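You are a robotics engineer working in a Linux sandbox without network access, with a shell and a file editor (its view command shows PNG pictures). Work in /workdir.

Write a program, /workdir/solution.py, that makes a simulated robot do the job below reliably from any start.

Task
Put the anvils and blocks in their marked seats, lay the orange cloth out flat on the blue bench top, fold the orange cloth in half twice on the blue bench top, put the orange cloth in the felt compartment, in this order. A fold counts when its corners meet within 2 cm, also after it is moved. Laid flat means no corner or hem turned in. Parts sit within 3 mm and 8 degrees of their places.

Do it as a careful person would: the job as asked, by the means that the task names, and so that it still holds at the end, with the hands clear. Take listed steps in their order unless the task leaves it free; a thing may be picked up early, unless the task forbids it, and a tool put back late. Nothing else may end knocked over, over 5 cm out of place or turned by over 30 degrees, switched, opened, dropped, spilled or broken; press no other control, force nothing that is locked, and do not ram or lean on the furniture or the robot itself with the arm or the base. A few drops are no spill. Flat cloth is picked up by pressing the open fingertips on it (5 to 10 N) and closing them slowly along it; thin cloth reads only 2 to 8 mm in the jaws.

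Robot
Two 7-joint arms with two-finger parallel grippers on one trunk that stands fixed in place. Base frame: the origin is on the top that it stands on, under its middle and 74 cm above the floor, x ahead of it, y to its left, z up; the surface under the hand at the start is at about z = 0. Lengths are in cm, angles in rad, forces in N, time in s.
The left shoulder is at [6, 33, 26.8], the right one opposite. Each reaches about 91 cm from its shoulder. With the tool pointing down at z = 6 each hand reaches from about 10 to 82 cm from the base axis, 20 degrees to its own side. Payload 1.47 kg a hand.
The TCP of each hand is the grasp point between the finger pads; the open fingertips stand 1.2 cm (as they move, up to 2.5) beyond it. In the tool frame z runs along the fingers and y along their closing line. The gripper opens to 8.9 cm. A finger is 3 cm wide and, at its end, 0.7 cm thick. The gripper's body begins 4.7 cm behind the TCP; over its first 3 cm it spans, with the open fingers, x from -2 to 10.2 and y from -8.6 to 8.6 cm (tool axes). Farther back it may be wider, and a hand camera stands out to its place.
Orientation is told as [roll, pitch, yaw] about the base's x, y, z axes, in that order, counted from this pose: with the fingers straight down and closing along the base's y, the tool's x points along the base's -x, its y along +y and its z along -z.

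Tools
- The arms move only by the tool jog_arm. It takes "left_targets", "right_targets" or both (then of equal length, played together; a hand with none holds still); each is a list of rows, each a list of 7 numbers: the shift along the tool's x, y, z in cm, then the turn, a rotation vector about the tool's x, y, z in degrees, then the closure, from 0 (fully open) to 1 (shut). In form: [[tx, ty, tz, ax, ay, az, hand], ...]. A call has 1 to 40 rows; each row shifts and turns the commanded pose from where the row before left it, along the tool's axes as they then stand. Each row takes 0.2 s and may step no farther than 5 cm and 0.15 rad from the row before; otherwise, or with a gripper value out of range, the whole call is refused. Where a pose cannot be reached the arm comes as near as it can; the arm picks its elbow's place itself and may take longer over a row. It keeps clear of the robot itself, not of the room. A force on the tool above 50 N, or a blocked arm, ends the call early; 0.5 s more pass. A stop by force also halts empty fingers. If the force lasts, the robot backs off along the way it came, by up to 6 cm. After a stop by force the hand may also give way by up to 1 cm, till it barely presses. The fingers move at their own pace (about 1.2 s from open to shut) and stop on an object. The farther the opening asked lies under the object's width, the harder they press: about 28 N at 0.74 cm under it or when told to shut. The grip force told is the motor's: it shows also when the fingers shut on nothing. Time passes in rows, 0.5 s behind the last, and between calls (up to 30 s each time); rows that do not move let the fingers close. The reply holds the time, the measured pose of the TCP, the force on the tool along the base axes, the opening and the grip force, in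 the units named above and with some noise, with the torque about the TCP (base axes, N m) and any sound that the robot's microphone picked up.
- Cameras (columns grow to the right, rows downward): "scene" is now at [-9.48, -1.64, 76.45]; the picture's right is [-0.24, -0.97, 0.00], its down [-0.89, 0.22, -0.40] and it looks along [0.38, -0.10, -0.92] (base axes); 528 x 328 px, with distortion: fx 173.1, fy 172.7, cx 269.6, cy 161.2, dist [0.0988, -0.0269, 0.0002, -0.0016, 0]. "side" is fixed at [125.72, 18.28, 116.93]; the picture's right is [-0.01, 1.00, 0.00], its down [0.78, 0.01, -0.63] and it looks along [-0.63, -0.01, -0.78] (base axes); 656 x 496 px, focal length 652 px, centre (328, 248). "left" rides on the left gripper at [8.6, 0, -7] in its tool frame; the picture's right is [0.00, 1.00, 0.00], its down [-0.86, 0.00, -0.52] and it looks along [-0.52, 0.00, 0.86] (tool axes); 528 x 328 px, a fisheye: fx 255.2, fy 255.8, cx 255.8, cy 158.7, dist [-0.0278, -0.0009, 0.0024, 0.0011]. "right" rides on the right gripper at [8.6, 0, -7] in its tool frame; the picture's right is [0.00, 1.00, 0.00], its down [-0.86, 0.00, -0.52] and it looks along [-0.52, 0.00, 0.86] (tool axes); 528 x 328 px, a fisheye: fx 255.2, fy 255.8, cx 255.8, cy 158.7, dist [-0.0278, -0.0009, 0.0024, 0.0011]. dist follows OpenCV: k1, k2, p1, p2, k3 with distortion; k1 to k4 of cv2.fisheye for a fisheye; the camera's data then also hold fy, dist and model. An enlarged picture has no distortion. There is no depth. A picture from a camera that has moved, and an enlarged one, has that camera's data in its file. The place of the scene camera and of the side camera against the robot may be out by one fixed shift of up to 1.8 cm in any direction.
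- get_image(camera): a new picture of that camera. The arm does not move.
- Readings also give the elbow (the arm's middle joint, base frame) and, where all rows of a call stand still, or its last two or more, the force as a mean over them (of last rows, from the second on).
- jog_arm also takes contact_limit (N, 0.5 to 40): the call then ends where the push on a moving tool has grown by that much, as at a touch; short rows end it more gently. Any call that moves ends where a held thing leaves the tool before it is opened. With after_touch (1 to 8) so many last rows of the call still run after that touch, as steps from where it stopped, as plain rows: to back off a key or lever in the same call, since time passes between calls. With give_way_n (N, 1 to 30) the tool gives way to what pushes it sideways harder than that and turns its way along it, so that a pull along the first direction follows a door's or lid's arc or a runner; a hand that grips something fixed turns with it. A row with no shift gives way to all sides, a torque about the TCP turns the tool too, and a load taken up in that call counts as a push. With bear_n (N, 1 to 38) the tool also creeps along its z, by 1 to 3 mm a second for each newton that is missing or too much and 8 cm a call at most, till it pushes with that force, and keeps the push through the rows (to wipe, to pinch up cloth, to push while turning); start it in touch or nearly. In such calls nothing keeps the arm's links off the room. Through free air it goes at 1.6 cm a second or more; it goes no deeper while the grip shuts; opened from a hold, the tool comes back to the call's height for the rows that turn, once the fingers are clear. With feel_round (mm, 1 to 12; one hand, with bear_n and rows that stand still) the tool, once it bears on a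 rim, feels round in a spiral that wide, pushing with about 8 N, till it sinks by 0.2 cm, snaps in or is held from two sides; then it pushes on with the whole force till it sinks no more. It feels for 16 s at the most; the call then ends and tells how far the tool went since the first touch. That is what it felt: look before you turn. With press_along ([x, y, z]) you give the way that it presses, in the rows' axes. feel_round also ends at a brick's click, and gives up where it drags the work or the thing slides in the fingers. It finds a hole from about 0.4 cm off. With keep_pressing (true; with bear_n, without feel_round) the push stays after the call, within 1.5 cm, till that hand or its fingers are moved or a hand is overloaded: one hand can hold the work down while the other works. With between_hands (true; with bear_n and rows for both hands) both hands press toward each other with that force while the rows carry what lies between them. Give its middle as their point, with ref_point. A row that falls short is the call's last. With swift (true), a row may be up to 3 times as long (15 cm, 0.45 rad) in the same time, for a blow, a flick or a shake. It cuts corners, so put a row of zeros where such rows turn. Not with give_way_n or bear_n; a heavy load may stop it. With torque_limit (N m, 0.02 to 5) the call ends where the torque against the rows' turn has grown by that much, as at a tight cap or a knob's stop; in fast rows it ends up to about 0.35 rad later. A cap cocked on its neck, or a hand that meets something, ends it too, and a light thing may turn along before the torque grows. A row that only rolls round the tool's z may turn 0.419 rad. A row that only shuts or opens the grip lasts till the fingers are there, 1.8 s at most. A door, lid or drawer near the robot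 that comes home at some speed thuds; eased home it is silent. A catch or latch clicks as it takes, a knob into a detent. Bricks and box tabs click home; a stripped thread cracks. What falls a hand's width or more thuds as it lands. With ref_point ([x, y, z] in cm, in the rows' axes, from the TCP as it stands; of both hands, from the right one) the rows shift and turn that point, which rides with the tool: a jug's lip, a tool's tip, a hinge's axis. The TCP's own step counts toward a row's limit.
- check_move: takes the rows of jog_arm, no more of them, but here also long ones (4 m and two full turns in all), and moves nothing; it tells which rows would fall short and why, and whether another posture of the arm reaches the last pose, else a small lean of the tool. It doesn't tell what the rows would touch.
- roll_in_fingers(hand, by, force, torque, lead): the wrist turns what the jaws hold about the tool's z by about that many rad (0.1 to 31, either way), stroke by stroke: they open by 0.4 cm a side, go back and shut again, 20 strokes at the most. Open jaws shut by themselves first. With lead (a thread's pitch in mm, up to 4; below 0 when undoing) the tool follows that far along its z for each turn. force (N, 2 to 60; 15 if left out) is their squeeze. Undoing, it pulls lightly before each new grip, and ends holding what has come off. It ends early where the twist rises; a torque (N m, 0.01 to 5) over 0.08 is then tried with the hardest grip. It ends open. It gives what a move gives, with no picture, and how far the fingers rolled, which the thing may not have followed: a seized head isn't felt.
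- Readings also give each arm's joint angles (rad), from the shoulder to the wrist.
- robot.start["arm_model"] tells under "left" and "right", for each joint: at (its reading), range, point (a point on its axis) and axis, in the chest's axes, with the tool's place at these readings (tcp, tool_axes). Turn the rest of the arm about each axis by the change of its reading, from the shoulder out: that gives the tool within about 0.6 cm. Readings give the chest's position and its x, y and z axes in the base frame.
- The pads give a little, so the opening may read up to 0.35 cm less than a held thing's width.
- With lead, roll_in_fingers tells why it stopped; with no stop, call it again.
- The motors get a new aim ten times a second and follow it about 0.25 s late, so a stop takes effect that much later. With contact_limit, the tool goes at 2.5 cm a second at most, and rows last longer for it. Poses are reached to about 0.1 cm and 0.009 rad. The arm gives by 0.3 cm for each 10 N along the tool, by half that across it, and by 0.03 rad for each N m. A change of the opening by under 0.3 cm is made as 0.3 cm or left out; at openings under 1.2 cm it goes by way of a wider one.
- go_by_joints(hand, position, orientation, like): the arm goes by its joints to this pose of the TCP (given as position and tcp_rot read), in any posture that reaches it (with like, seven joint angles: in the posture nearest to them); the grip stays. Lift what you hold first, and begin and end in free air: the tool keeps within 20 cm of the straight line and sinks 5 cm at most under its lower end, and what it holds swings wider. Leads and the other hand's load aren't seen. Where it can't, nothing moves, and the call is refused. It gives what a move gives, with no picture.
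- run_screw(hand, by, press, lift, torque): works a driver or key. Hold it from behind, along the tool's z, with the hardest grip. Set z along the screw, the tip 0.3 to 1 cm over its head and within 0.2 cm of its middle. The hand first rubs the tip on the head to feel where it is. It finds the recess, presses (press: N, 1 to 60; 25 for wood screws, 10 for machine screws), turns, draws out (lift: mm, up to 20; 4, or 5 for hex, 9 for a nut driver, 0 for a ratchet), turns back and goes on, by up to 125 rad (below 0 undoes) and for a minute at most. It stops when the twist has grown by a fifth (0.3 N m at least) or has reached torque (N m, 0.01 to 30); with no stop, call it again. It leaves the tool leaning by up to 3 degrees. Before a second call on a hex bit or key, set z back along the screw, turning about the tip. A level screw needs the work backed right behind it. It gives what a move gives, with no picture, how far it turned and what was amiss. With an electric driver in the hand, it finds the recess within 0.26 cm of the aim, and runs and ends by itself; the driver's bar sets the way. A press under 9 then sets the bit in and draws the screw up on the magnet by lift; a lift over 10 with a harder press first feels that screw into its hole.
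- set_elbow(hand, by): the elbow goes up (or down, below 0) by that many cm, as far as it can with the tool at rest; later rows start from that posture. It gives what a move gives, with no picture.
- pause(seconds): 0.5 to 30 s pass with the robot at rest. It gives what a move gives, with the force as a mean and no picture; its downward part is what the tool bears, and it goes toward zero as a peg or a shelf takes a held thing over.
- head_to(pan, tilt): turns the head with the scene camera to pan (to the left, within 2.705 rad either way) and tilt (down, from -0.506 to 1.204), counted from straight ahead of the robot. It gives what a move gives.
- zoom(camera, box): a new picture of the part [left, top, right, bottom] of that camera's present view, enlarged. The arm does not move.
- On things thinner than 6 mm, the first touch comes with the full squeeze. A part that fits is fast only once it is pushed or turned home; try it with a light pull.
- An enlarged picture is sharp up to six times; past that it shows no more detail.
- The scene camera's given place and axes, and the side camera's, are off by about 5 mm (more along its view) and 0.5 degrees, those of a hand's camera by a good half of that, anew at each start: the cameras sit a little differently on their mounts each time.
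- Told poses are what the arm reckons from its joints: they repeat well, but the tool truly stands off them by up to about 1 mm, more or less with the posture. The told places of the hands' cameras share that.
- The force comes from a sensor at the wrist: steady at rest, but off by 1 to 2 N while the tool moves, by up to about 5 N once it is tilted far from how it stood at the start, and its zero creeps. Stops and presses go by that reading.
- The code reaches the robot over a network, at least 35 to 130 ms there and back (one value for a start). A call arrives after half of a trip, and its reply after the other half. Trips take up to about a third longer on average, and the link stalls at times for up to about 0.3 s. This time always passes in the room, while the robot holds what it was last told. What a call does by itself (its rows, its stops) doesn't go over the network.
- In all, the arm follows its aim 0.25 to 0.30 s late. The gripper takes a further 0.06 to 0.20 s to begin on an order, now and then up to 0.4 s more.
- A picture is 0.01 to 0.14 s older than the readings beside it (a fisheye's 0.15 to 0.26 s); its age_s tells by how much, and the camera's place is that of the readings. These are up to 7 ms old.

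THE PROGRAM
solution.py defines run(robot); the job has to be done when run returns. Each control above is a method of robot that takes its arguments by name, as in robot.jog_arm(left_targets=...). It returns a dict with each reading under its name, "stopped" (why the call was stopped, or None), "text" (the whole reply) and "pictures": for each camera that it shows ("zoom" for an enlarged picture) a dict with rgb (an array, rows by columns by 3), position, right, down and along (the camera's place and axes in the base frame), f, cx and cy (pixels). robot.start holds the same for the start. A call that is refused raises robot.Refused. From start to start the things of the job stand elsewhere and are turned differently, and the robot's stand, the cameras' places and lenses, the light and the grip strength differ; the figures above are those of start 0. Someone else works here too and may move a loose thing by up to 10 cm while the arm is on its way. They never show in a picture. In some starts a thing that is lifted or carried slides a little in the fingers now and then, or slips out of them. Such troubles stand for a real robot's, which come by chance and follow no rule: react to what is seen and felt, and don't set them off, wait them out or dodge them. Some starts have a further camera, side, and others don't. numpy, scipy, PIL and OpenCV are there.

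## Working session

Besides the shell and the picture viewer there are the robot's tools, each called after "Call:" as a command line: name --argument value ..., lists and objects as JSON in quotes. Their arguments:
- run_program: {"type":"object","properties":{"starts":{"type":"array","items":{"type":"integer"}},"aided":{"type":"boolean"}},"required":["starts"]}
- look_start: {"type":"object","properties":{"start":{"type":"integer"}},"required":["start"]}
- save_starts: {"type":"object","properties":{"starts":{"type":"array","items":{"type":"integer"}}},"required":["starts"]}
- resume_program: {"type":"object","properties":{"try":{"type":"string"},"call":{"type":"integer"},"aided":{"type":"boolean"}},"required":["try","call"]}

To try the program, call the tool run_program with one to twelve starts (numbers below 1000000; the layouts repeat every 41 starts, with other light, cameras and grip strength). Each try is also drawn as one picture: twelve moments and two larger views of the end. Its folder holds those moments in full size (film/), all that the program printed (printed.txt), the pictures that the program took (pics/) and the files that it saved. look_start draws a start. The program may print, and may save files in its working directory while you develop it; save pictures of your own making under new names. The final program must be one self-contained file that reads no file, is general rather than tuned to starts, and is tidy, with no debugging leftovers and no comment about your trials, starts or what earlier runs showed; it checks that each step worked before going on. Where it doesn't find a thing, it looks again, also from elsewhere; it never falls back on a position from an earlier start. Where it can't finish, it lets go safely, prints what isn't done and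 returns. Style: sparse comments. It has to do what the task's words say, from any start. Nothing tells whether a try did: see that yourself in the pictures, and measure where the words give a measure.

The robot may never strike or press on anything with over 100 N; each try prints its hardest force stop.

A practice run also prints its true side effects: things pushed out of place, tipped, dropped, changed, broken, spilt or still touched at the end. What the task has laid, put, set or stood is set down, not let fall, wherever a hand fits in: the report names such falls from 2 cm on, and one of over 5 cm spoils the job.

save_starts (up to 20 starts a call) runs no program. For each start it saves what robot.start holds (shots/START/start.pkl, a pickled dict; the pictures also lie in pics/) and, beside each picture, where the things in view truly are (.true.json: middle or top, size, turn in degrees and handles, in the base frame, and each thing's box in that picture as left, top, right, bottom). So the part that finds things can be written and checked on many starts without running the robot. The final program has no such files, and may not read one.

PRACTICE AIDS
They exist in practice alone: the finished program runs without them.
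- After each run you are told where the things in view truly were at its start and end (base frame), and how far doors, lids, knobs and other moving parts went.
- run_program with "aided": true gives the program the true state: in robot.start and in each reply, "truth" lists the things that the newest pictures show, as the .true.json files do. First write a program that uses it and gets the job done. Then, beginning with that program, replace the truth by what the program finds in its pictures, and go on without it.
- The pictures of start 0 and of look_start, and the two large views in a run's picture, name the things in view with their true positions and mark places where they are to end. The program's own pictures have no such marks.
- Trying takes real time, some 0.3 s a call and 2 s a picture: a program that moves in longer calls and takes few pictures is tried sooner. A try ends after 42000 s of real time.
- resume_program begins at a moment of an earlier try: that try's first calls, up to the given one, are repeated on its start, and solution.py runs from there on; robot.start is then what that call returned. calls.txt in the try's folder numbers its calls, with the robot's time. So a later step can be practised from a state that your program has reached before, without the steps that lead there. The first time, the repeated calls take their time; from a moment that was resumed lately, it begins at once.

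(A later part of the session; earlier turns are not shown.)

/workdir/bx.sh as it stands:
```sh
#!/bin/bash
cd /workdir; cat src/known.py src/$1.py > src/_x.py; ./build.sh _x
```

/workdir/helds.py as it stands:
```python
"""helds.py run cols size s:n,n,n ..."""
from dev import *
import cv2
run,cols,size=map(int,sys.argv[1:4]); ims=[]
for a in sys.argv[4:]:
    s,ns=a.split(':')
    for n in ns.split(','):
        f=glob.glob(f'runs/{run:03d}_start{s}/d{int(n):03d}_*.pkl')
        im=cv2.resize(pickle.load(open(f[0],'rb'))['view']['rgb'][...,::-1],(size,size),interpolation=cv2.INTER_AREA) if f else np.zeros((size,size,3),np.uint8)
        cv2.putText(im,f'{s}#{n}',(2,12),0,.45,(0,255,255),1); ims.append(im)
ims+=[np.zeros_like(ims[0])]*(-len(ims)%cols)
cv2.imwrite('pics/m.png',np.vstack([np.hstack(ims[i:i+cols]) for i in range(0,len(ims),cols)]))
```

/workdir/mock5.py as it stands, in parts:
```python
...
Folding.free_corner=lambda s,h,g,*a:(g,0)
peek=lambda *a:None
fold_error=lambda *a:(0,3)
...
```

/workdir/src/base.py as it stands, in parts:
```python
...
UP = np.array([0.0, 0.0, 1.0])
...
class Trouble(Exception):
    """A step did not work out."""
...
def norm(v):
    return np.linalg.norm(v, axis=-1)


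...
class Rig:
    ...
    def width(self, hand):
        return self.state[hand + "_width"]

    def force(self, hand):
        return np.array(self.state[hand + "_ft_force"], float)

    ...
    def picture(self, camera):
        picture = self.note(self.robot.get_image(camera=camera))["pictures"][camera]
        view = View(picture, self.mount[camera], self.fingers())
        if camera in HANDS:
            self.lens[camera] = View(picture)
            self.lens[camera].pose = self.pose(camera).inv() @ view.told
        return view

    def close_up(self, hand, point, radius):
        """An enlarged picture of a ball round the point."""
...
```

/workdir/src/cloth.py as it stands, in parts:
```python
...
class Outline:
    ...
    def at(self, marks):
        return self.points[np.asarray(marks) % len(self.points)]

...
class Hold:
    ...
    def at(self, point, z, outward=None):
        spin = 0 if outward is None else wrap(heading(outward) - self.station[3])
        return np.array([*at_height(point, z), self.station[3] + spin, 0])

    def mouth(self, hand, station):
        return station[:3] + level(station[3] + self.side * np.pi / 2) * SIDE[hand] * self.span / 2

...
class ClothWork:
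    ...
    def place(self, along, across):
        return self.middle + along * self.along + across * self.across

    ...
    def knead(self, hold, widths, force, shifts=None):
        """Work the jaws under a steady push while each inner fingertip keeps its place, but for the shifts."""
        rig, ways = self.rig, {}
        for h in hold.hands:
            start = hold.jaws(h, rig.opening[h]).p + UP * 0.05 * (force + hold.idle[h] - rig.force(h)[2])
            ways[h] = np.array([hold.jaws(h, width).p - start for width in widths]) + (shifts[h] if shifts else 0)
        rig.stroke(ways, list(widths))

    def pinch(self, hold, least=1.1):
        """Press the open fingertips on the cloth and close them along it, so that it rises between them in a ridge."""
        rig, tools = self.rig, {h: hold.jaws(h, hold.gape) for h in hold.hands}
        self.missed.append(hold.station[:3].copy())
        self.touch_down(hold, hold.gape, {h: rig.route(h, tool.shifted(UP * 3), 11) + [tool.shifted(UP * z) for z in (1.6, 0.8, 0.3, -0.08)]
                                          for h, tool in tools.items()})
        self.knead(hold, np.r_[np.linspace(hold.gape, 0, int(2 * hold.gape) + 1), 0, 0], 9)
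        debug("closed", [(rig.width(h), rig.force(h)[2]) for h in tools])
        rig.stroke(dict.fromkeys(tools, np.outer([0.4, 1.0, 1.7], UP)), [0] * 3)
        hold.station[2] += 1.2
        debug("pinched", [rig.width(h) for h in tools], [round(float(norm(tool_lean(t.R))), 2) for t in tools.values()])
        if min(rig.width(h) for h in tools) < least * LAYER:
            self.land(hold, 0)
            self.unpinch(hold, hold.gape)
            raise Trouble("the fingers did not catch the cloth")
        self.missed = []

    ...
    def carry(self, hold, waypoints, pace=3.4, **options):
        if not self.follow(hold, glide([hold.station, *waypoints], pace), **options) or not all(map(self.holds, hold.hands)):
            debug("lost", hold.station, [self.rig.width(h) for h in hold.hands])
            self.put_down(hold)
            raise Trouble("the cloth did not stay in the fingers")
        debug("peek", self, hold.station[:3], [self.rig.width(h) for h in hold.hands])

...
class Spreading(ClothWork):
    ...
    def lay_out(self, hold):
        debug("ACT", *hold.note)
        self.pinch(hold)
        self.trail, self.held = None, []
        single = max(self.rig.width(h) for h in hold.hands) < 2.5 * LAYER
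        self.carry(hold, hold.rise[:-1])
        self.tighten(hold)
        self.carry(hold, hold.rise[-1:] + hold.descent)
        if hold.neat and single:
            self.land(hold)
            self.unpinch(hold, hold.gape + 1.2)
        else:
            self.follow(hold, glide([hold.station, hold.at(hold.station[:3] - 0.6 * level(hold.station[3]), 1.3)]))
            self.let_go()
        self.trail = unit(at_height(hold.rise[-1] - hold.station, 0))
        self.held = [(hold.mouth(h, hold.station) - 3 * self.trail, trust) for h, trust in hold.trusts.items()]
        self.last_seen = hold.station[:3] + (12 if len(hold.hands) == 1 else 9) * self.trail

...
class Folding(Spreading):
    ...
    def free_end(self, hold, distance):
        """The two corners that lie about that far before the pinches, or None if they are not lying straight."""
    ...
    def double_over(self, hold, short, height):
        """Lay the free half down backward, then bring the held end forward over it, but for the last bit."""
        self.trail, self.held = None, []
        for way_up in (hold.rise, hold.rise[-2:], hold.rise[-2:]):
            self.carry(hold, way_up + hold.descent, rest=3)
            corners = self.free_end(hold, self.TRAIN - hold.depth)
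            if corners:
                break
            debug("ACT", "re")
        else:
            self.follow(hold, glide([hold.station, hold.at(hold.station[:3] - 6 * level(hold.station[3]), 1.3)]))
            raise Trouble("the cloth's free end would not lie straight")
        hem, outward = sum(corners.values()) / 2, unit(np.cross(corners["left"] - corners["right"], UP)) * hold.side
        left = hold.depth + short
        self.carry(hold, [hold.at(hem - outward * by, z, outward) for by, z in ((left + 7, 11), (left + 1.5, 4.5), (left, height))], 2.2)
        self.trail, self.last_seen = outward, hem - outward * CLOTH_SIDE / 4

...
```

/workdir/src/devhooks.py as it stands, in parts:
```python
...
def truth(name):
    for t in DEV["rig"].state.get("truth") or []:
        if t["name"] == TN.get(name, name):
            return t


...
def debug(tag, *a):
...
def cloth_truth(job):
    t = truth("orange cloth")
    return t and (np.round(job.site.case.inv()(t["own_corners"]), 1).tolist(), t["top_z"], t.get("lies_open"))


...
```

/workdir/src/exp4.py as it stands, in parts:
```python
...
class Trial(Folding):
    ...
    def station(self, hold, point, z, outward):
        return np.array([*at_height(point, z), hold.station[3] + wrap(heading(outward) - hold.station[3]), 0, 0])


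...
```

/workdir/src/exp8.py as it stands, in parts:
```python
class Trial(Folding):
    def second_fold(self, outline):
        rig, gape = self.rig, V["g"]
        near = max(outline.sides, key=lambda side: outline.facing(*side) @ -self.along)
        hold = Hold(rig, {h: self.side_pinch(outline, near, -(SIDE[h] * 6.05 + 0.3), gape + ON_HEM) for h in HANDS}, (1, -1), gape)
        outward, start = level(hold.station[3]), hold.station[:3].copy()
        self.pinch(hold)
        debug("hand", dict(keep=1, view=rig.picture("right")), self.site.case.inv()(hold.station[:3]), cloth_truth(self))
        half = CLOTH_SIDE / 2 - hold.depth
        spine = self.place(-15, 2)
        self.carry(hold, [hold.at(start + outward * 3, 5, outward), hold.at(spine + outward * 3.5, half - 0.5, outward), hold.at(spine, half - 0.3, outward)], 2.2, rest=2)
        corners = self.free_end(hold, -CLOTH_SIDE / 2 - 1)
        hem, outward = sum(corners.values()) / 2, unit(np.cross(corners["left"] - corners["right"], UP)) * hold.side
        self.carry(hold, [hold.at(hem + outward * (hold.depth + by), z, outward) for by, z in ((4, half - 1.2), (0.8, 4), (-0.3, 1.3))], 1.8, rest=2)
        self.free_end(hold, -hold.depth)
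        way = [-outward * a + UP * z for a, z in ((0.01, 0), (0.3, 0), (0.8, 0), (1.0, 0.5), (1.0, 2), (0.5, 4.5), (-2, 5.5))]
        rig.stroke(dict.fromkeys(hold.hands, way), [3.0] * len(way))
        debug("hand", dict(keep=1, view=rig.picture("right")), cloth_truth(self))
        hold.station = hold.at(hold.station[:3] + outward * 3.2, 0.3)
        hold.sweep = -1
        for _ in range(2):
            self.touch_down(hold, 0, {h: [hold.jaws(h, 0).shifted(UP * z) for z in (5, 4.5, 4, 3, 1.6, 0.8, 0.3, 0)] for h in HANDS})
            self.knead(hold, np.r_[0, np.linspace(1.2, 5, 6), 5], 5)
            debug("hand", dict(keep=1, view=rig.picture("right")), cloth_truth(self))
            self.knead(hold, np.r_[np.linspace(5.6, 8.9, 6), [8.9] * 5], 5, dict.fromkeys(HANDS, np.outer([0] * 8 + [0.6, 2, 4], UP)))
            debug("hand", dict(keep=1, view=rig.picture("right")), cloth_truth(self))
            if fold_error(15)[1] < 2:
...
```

```bash
cd /workdir; python - <<'E'
s=open('src/cloth.py').read()
s=s.replace("def pinch(self, hold, least=1.1):","def pinch(self, hold, least=1.1, strokes=1):")
s=s.replace('''        self.knead(hold, np.r_[np.linspace(hold.gape, 0, int(2 * hold.gape) + 1), 0, 0], 9)
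        debug("closed", [(rig.width(h), rig.force(h)[2]) for h in tools])
''','''        closing = np.r_[np.linspace(hold.gape, 0, int(2 * hold.gape) + 1), 0, 0]
        for stroke in range(strokes):
            if stroke:
                lifts = np.outer([0.4, 0.8, 1.3, 1.5, 1.5, 1.5, 1.0, 0.5, 0.2], UP)
                self.knead(hold, [1.2, 1.2, 2] + [hold.gape] * 6, 9, dict.fromkeys(tools, lifts))
                debug("hand", dict(keep=1, view=rig.close_up("right", hold.mouth("right", hold.station), 5)), cloth_truth(self))
            self.knead(hold, closing, 9)
            debug("closed", [(rig.width(h), rig.force(h)[2]) for h in tools])
''')
open('src/cloth.py','w').write(s)
s=open('src/exp8.py').read()
s=s.replace("self.pinch(hold)\n","self.pinch(hold, 1.1, 2)\n").replace("g=5.9","g=3.9")
s=s.replace('''        debug("hand", dict(keep=1, view=rig.picture("right")), self.site''','''        debug("hand", dict(keep=1, view=rig.close_up("right", hold.mouth("right", hold.station), 5)), self.site''')
old=s[s.index("        spine = self.place"):s.index("        hem, outward = sum")]
new='''        self.carry(hold, [hold.at(start + outward * 3, 7, outward), hold.at(self.place(-22, 2), 13, outward)], 2.2, rest=2)
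        c = np.array(truth("orange cloth")["own_corners"])
        if norm(c[1] - c[2]) > 4.5:
            raise Trouble("dropped")
        corners = self.free_end(hold, -22)
'''
s=s.replace(old,new).replace("((4, half - 1.2), (0.8, 4), (-0.3, 1.3))","((11, 12), (5, 9), (1.2, 4.5), (-0.3, 1.3))")
s=s.replace("hold.station[:3] + outward * 3.2, 0.3","hold.station[:3] + outward * 3.4, 0.3")
open('src/exp8.py','w').write(s)
E
./bx.sh exp8; sed -i 's/^peek=lambda/truth=lambda *a:dict(own_corners=np.zeros((4,3)),top_z=0)\npeek=lambda/' mock5.py; python mock5.py 7 | tail -3 | cut -c1-600
```

```text
[54 0] hand: #10 ([[-18.5, 20.6, 0.0], [-18.5, 20.6, 0.0], [-18.5, 20.6, 0.0], [-18.5, 20.6, 0.0]], 0, None)
[59 1] look: #11 221.65 [[14.8, 14.7, 14.7, 14.8], [0.2, 0.1, 0.1, 0.1], [1.7, 1.6, 1.7, 1.6]] ([[-18.5, 20.6, 0.0], [-18.5, 20.6, 0.0], [-18.5, 20.6,[59 1] FOLDED: (0, 3)
```

Call:
resume_program --try "014_start7" --call 62 --aided true

```text
start 7: the program ran to its end; ended at 239 s after 46 calls; force stops 0; side effects: none; picture: runs/024_start7/film.png
truly, at the start (base frame, cm): flat anvil middle [51.6, -9.6, 1.8], turned 12.0 degrees; vee anvil middle [39.2, -20.1, 3.4], turned -50.0 degrees; steel hardness block middle [33.4, -21.4, 2.1], turned 45.0 degrees; brass hardness block middle [44.7, -12.7, 2.1], turned -130.0 degrees; orange cloth middle [65.9, 21.5, 2.2], its own corners [[58.5, 21.8, 0.7], [69.7, 29.6, 2.3], [66.0, 25.4, 5.8], [64.1, 7.4, 0.1]], 26% lying open; blue bench top top [31.8, 15.6, 0.0], turned 45.0 degrees; felt compartment top [25.6, 0.5, 1.8], turned 45.0 degrees; anvil case middle [27.6, -1.5, 2.7], turned 45.0 degrees; anvil case work board middle [30.0, -3.9, 1.7], turned 45.0 degrees
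truly, at the end (base frame, cm): flat anvil middle [51.6, -9.6, 1.8], turned 12.0 degrees; vee anvil middle [39.2, -20.1, 3.4], turned -50.0 degrees; steel hardness block middle [33.4, -21.4, 2.1], turned 45.0 degrees; brass hardness block middle [44.7, -12.7, 2.1], turned -130.0 degrees; orange cloth middle [26.2, 1.0, 2.2], its own corners [[36.6, 0.7, 2.0], [36.7, 1.0, 2.1], [35.9, -0.7, 3.2], [36.9, 0.9, 1.9]], 25% lying open; blue bench top top [31.8, 15.6, 0.0], turned 45.0 degrees; felt compartment top [25.6, 0.5, 1.8], turned 45.0 degrees; anvil case middle [27.6, -1.5, 2.7], turned 45.0 degrees; anvil case work board middle [30.0, -3.9, 1.7], turned 45.0 degrees
```

```bash
cd /workdir; grep -v 'jog:\|brink\|cwd\|look: #1 \|down:' runs/024_start7/log.txt | cut -c1-200; python helds.py 24 5 330 7:2,3,4,7,10,11,12,13,14,15
```

```text
[168 121] closed: [(0.21, np.float64(7.6)), (0.44, np.float64(8.1))]
[170 151] hand: #2 ([[47.5, -5.2, 0.2], [18.1, -5.6, 0.4], [17.2, -6.5, 0.1], [47.8, -5.6, 0.1]], 1.9, 0.49)
[173 186] closed: [(0.27, np.float64(12.7)), (0.61, np.float64(8.6))]
[175 207] pinched: [0.27, 0.23] [0.0, 0.0]
[175 211] hand: #3 [21.16  1.69  1.2 ] ([[47.8, -4.9, 0.2], [21.4, -4.9, 4.2], [21.3, -6.4, 1.1], [48.0, -5.4, 0.1]], 4.2, 0.45)
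[178 254] peek: #4 [0.27, 0.23] ([[31.5, -4.7, 0.2], [11.3, -4.6, 15.8], [11.3, -6.1, 12.7], [31.8, -5.3, 0.1]], 15.8, 0.35)
[178 258] corner: #5 left [31.89 10.73  0.  ] -0.89 0.05 0.52 ([[31.5, -4.7, 0.2], [11.3, -4.6, 15.8], [11.3, -6.1, 12.7], [31.8, -5.3, 0.1]], 15.8, 0.35)
[178 264] corner: #6 right [32.35 -5.56  0.  ] -1.09 0.74 0.89 ([[31.5, -4.7, 0.2], [11.3, -4.6, 15.8], [11.3, -6.1, 12.7], [31.8, -5.3, 0.1]], 15.8, 0.35)
[183 338] peek: #7 [0.32, 0.23] ([[31.8, -4.9, 0.2], [28.0, -4.1, 4.4], [28.0, -5.7, 1.3], [32.0, -5.2, 0.1]], 4.4, 0.24)
[183 341] corner: #8 left [31.93 10.82  0.  ] -0.26 0.48 0.47 ([[31.8, -4.9, 0.2], [28.0, -4.1, 4.4], [28.0, -5.7, 1.3], [32.0, -5.2, 0.1]], 4.4, 0.24)
[183 350] corner: #9 right [32.33 -5.69  0.  ] -0.32 0.52 0.54 ([[31.8, -4.9, 0.2], [28.0, -4.1, 4.4], [28.0, -5.7, 1.3], [32.0, -5.2, 0.1]], 4.4, 0.24)
[187 385] hand: #10 ([[31.8, -4.9, 0.2], [32.8, -5.0, 0.3], [30.2, -5.7, 2.2], [31.8, -5.2, 0.1]], 2.4, 0.27)
[193 444] hand: #11 ([[32.5, -4.9, 0.2], [33.6, -4.9, 0.3], [31.8, -6.0, 1.6], [32.5, -5.2, 0.1]], 2.4, 0.26)
[196 474] hand: #12 ([[33.9, -5.2, 0.2], [35.0, -5.4, 0.3], [33.4, -6.2, 1.3], [34.0, -5.4, 0.1]], 2.0, 0.27)
[203 541] hand: #13 ([[34.5, -5.1, 0.2], [35.5, -5.4, 0.3], [33.8, -6.2, 1.5], [34.5, -5.3, 0.1]], 2.0, 0.27)
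[206 580] hand: #14 ([[34.8, -5.1, 0.2], [35.8, -5.4, 0.3], [34.3, -6.3, 1.2], [34.8, -5.4, 0.1]], 1.9, 0.27)
[211 595] look: #15 259.72 [[16.1, 14.6, 16.9, 14.3], [0.3, 0.5, 1.7, 0.2], [1.7, 1.8, 2.0, 2.0]] ([[34.8, -5.1, 0.2], [35.8, -5.4, 0.3], [34.3, -6.3, 1.2], [34.8, -5.4, 0.1]], 1.9, 0.27)
[211 595] FOLDED: ('ERR', 1.96)
[211 595] ACT: st
[222 661] closed: [(0.4, np.float64(8.4))]
[224 680] pinched: [0.32] [0.09]
[225 713] peek: #16 [0.32] ([[33.3, -4.9, 0.2], [34.1, -5.1, 0.3], [32.5, -5.7, 1.2], [33.2, -5.2, 0.1]], 3.5, 0.24)
[230 793] peek: #17 [0.32] ([[7.7, -4.9, 2.0], [7.9, -4.8, 2.1], [6.3, -5.4, 3.2], [8.1, -5.0, 1.9]], 5.0, 0.24)
[239 838] look: #18 248.87 [[15.3, 15.5, 15.1, 15.6], [0.6, 1.5, 0.3, 0.3], [1.7, 1.8, 2.1, 1.7]] ([[7.7, -4.9, 2.0], [8.0, -4.8, 2.1], [6.3, -5.4, 3.2], [8.1, -5.0, 1.9]], 4.0, 0.25)
[239 838] FOLDED: ('ERR', 2.29)
[239 838] STOWED: [8.62 8.57 1.8 ] ('ERR', 2.29)
```

View /workdir/pics/m.png

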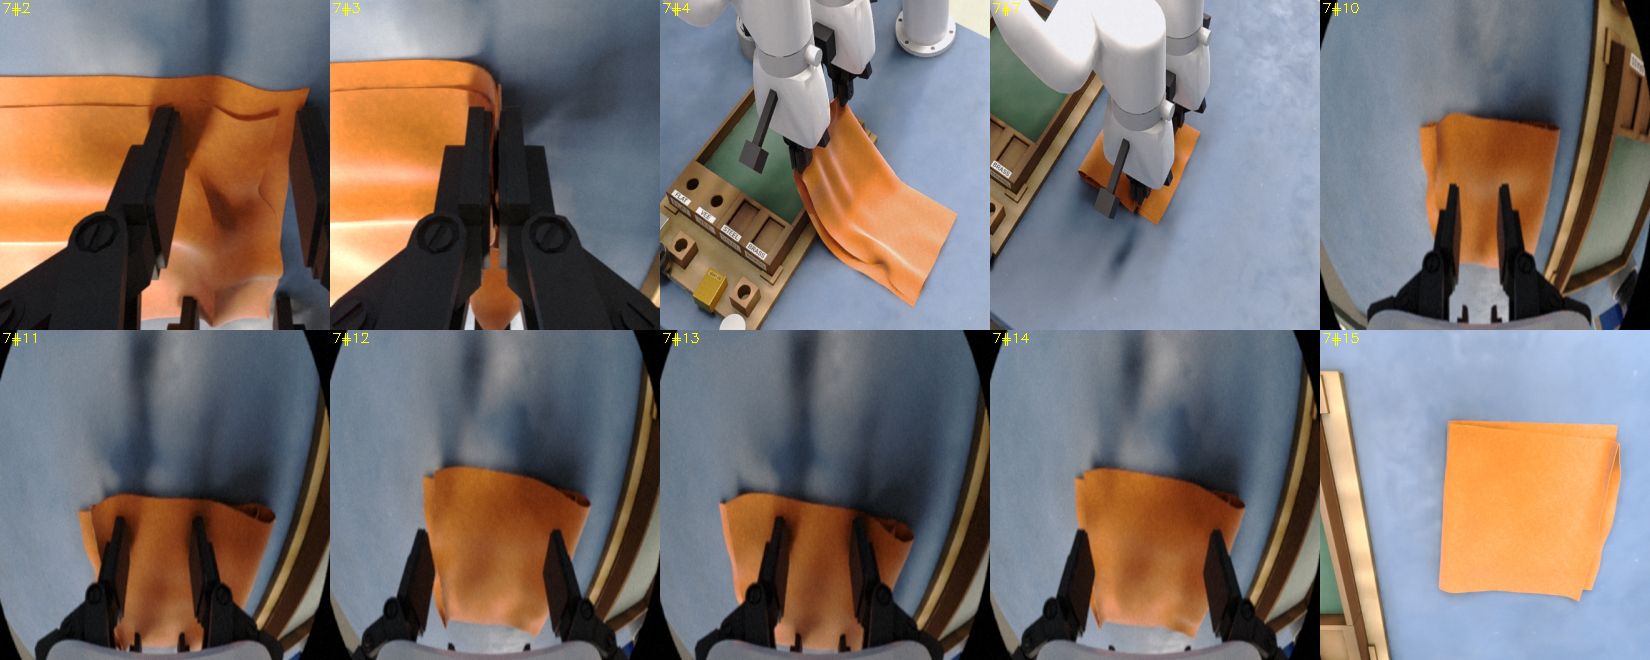

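```bash
cd /workdir; python helds.py 24 3 520 7:16,17,18
```

```text
(no output)
```

View /workdir/pics/m.png

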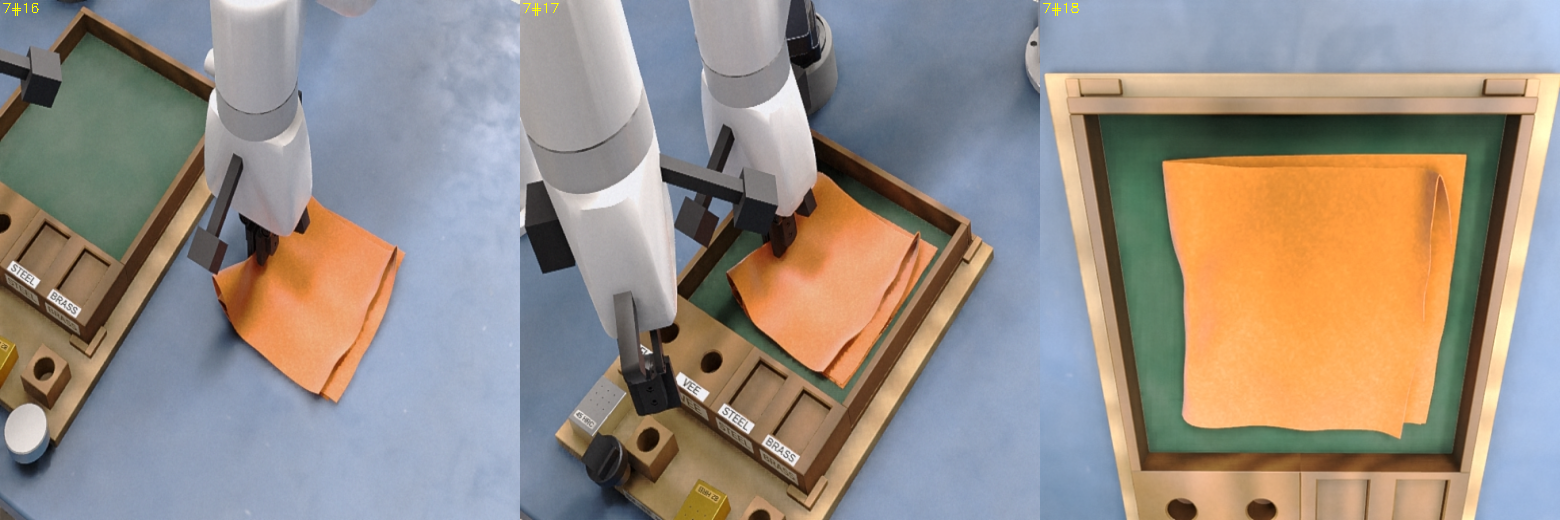

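```bash
cd /workdir; ls; ls src; wc -l src/*.py
```

```text
__pycache__
a.txt
b.txt
build.sh
bx.sh
cal.pkl
dev.py
helds.py
looks.py
mock.py
mock4.py
mock5.py
mont.py
pics
queue.txt
runs
seq.py
shots
solution.py
src
start0
t1.py
t10.py
t11.py
t12.py
t13.py
t2.py
t3.py
t4.py
t5.py
t6.py
t7.py
t8.py
t9.py
tab.py
tops.py
truths.py
_x.py
base.py
cloth.py
cloth_v1.txt
cloth_v2.txt
devhooks.py
exp1.py
exp2.py
exp3.py
exp4.py
exp5.py
exp6.py
exp7.py
exp8.py
known.py
parts.py
run_cloth.py
run_parts.py
run_res.py
shapes.py
survey.py
vision.py
    62 src/_x.py
   302 src/base.py
   638 src/cloth.py
    93 src/devhooks.py
    44 src/exp1.py
    21 src/exp2.py
    17 src/exp3.py
   132 src/exp4.py
    59 src/exp5.py
    50 src/exp6.py
    23 src/exp7.py
    49 src/exp8.py
    13 src/known.py
   321 src/parts.py
    20 src/run_cloth.py
    10 src/run_parts.py
    25 src/run_res.py
   168 src/shapes.py
   269 src/survey.py
   181 src/vision.py
  2497 total
```

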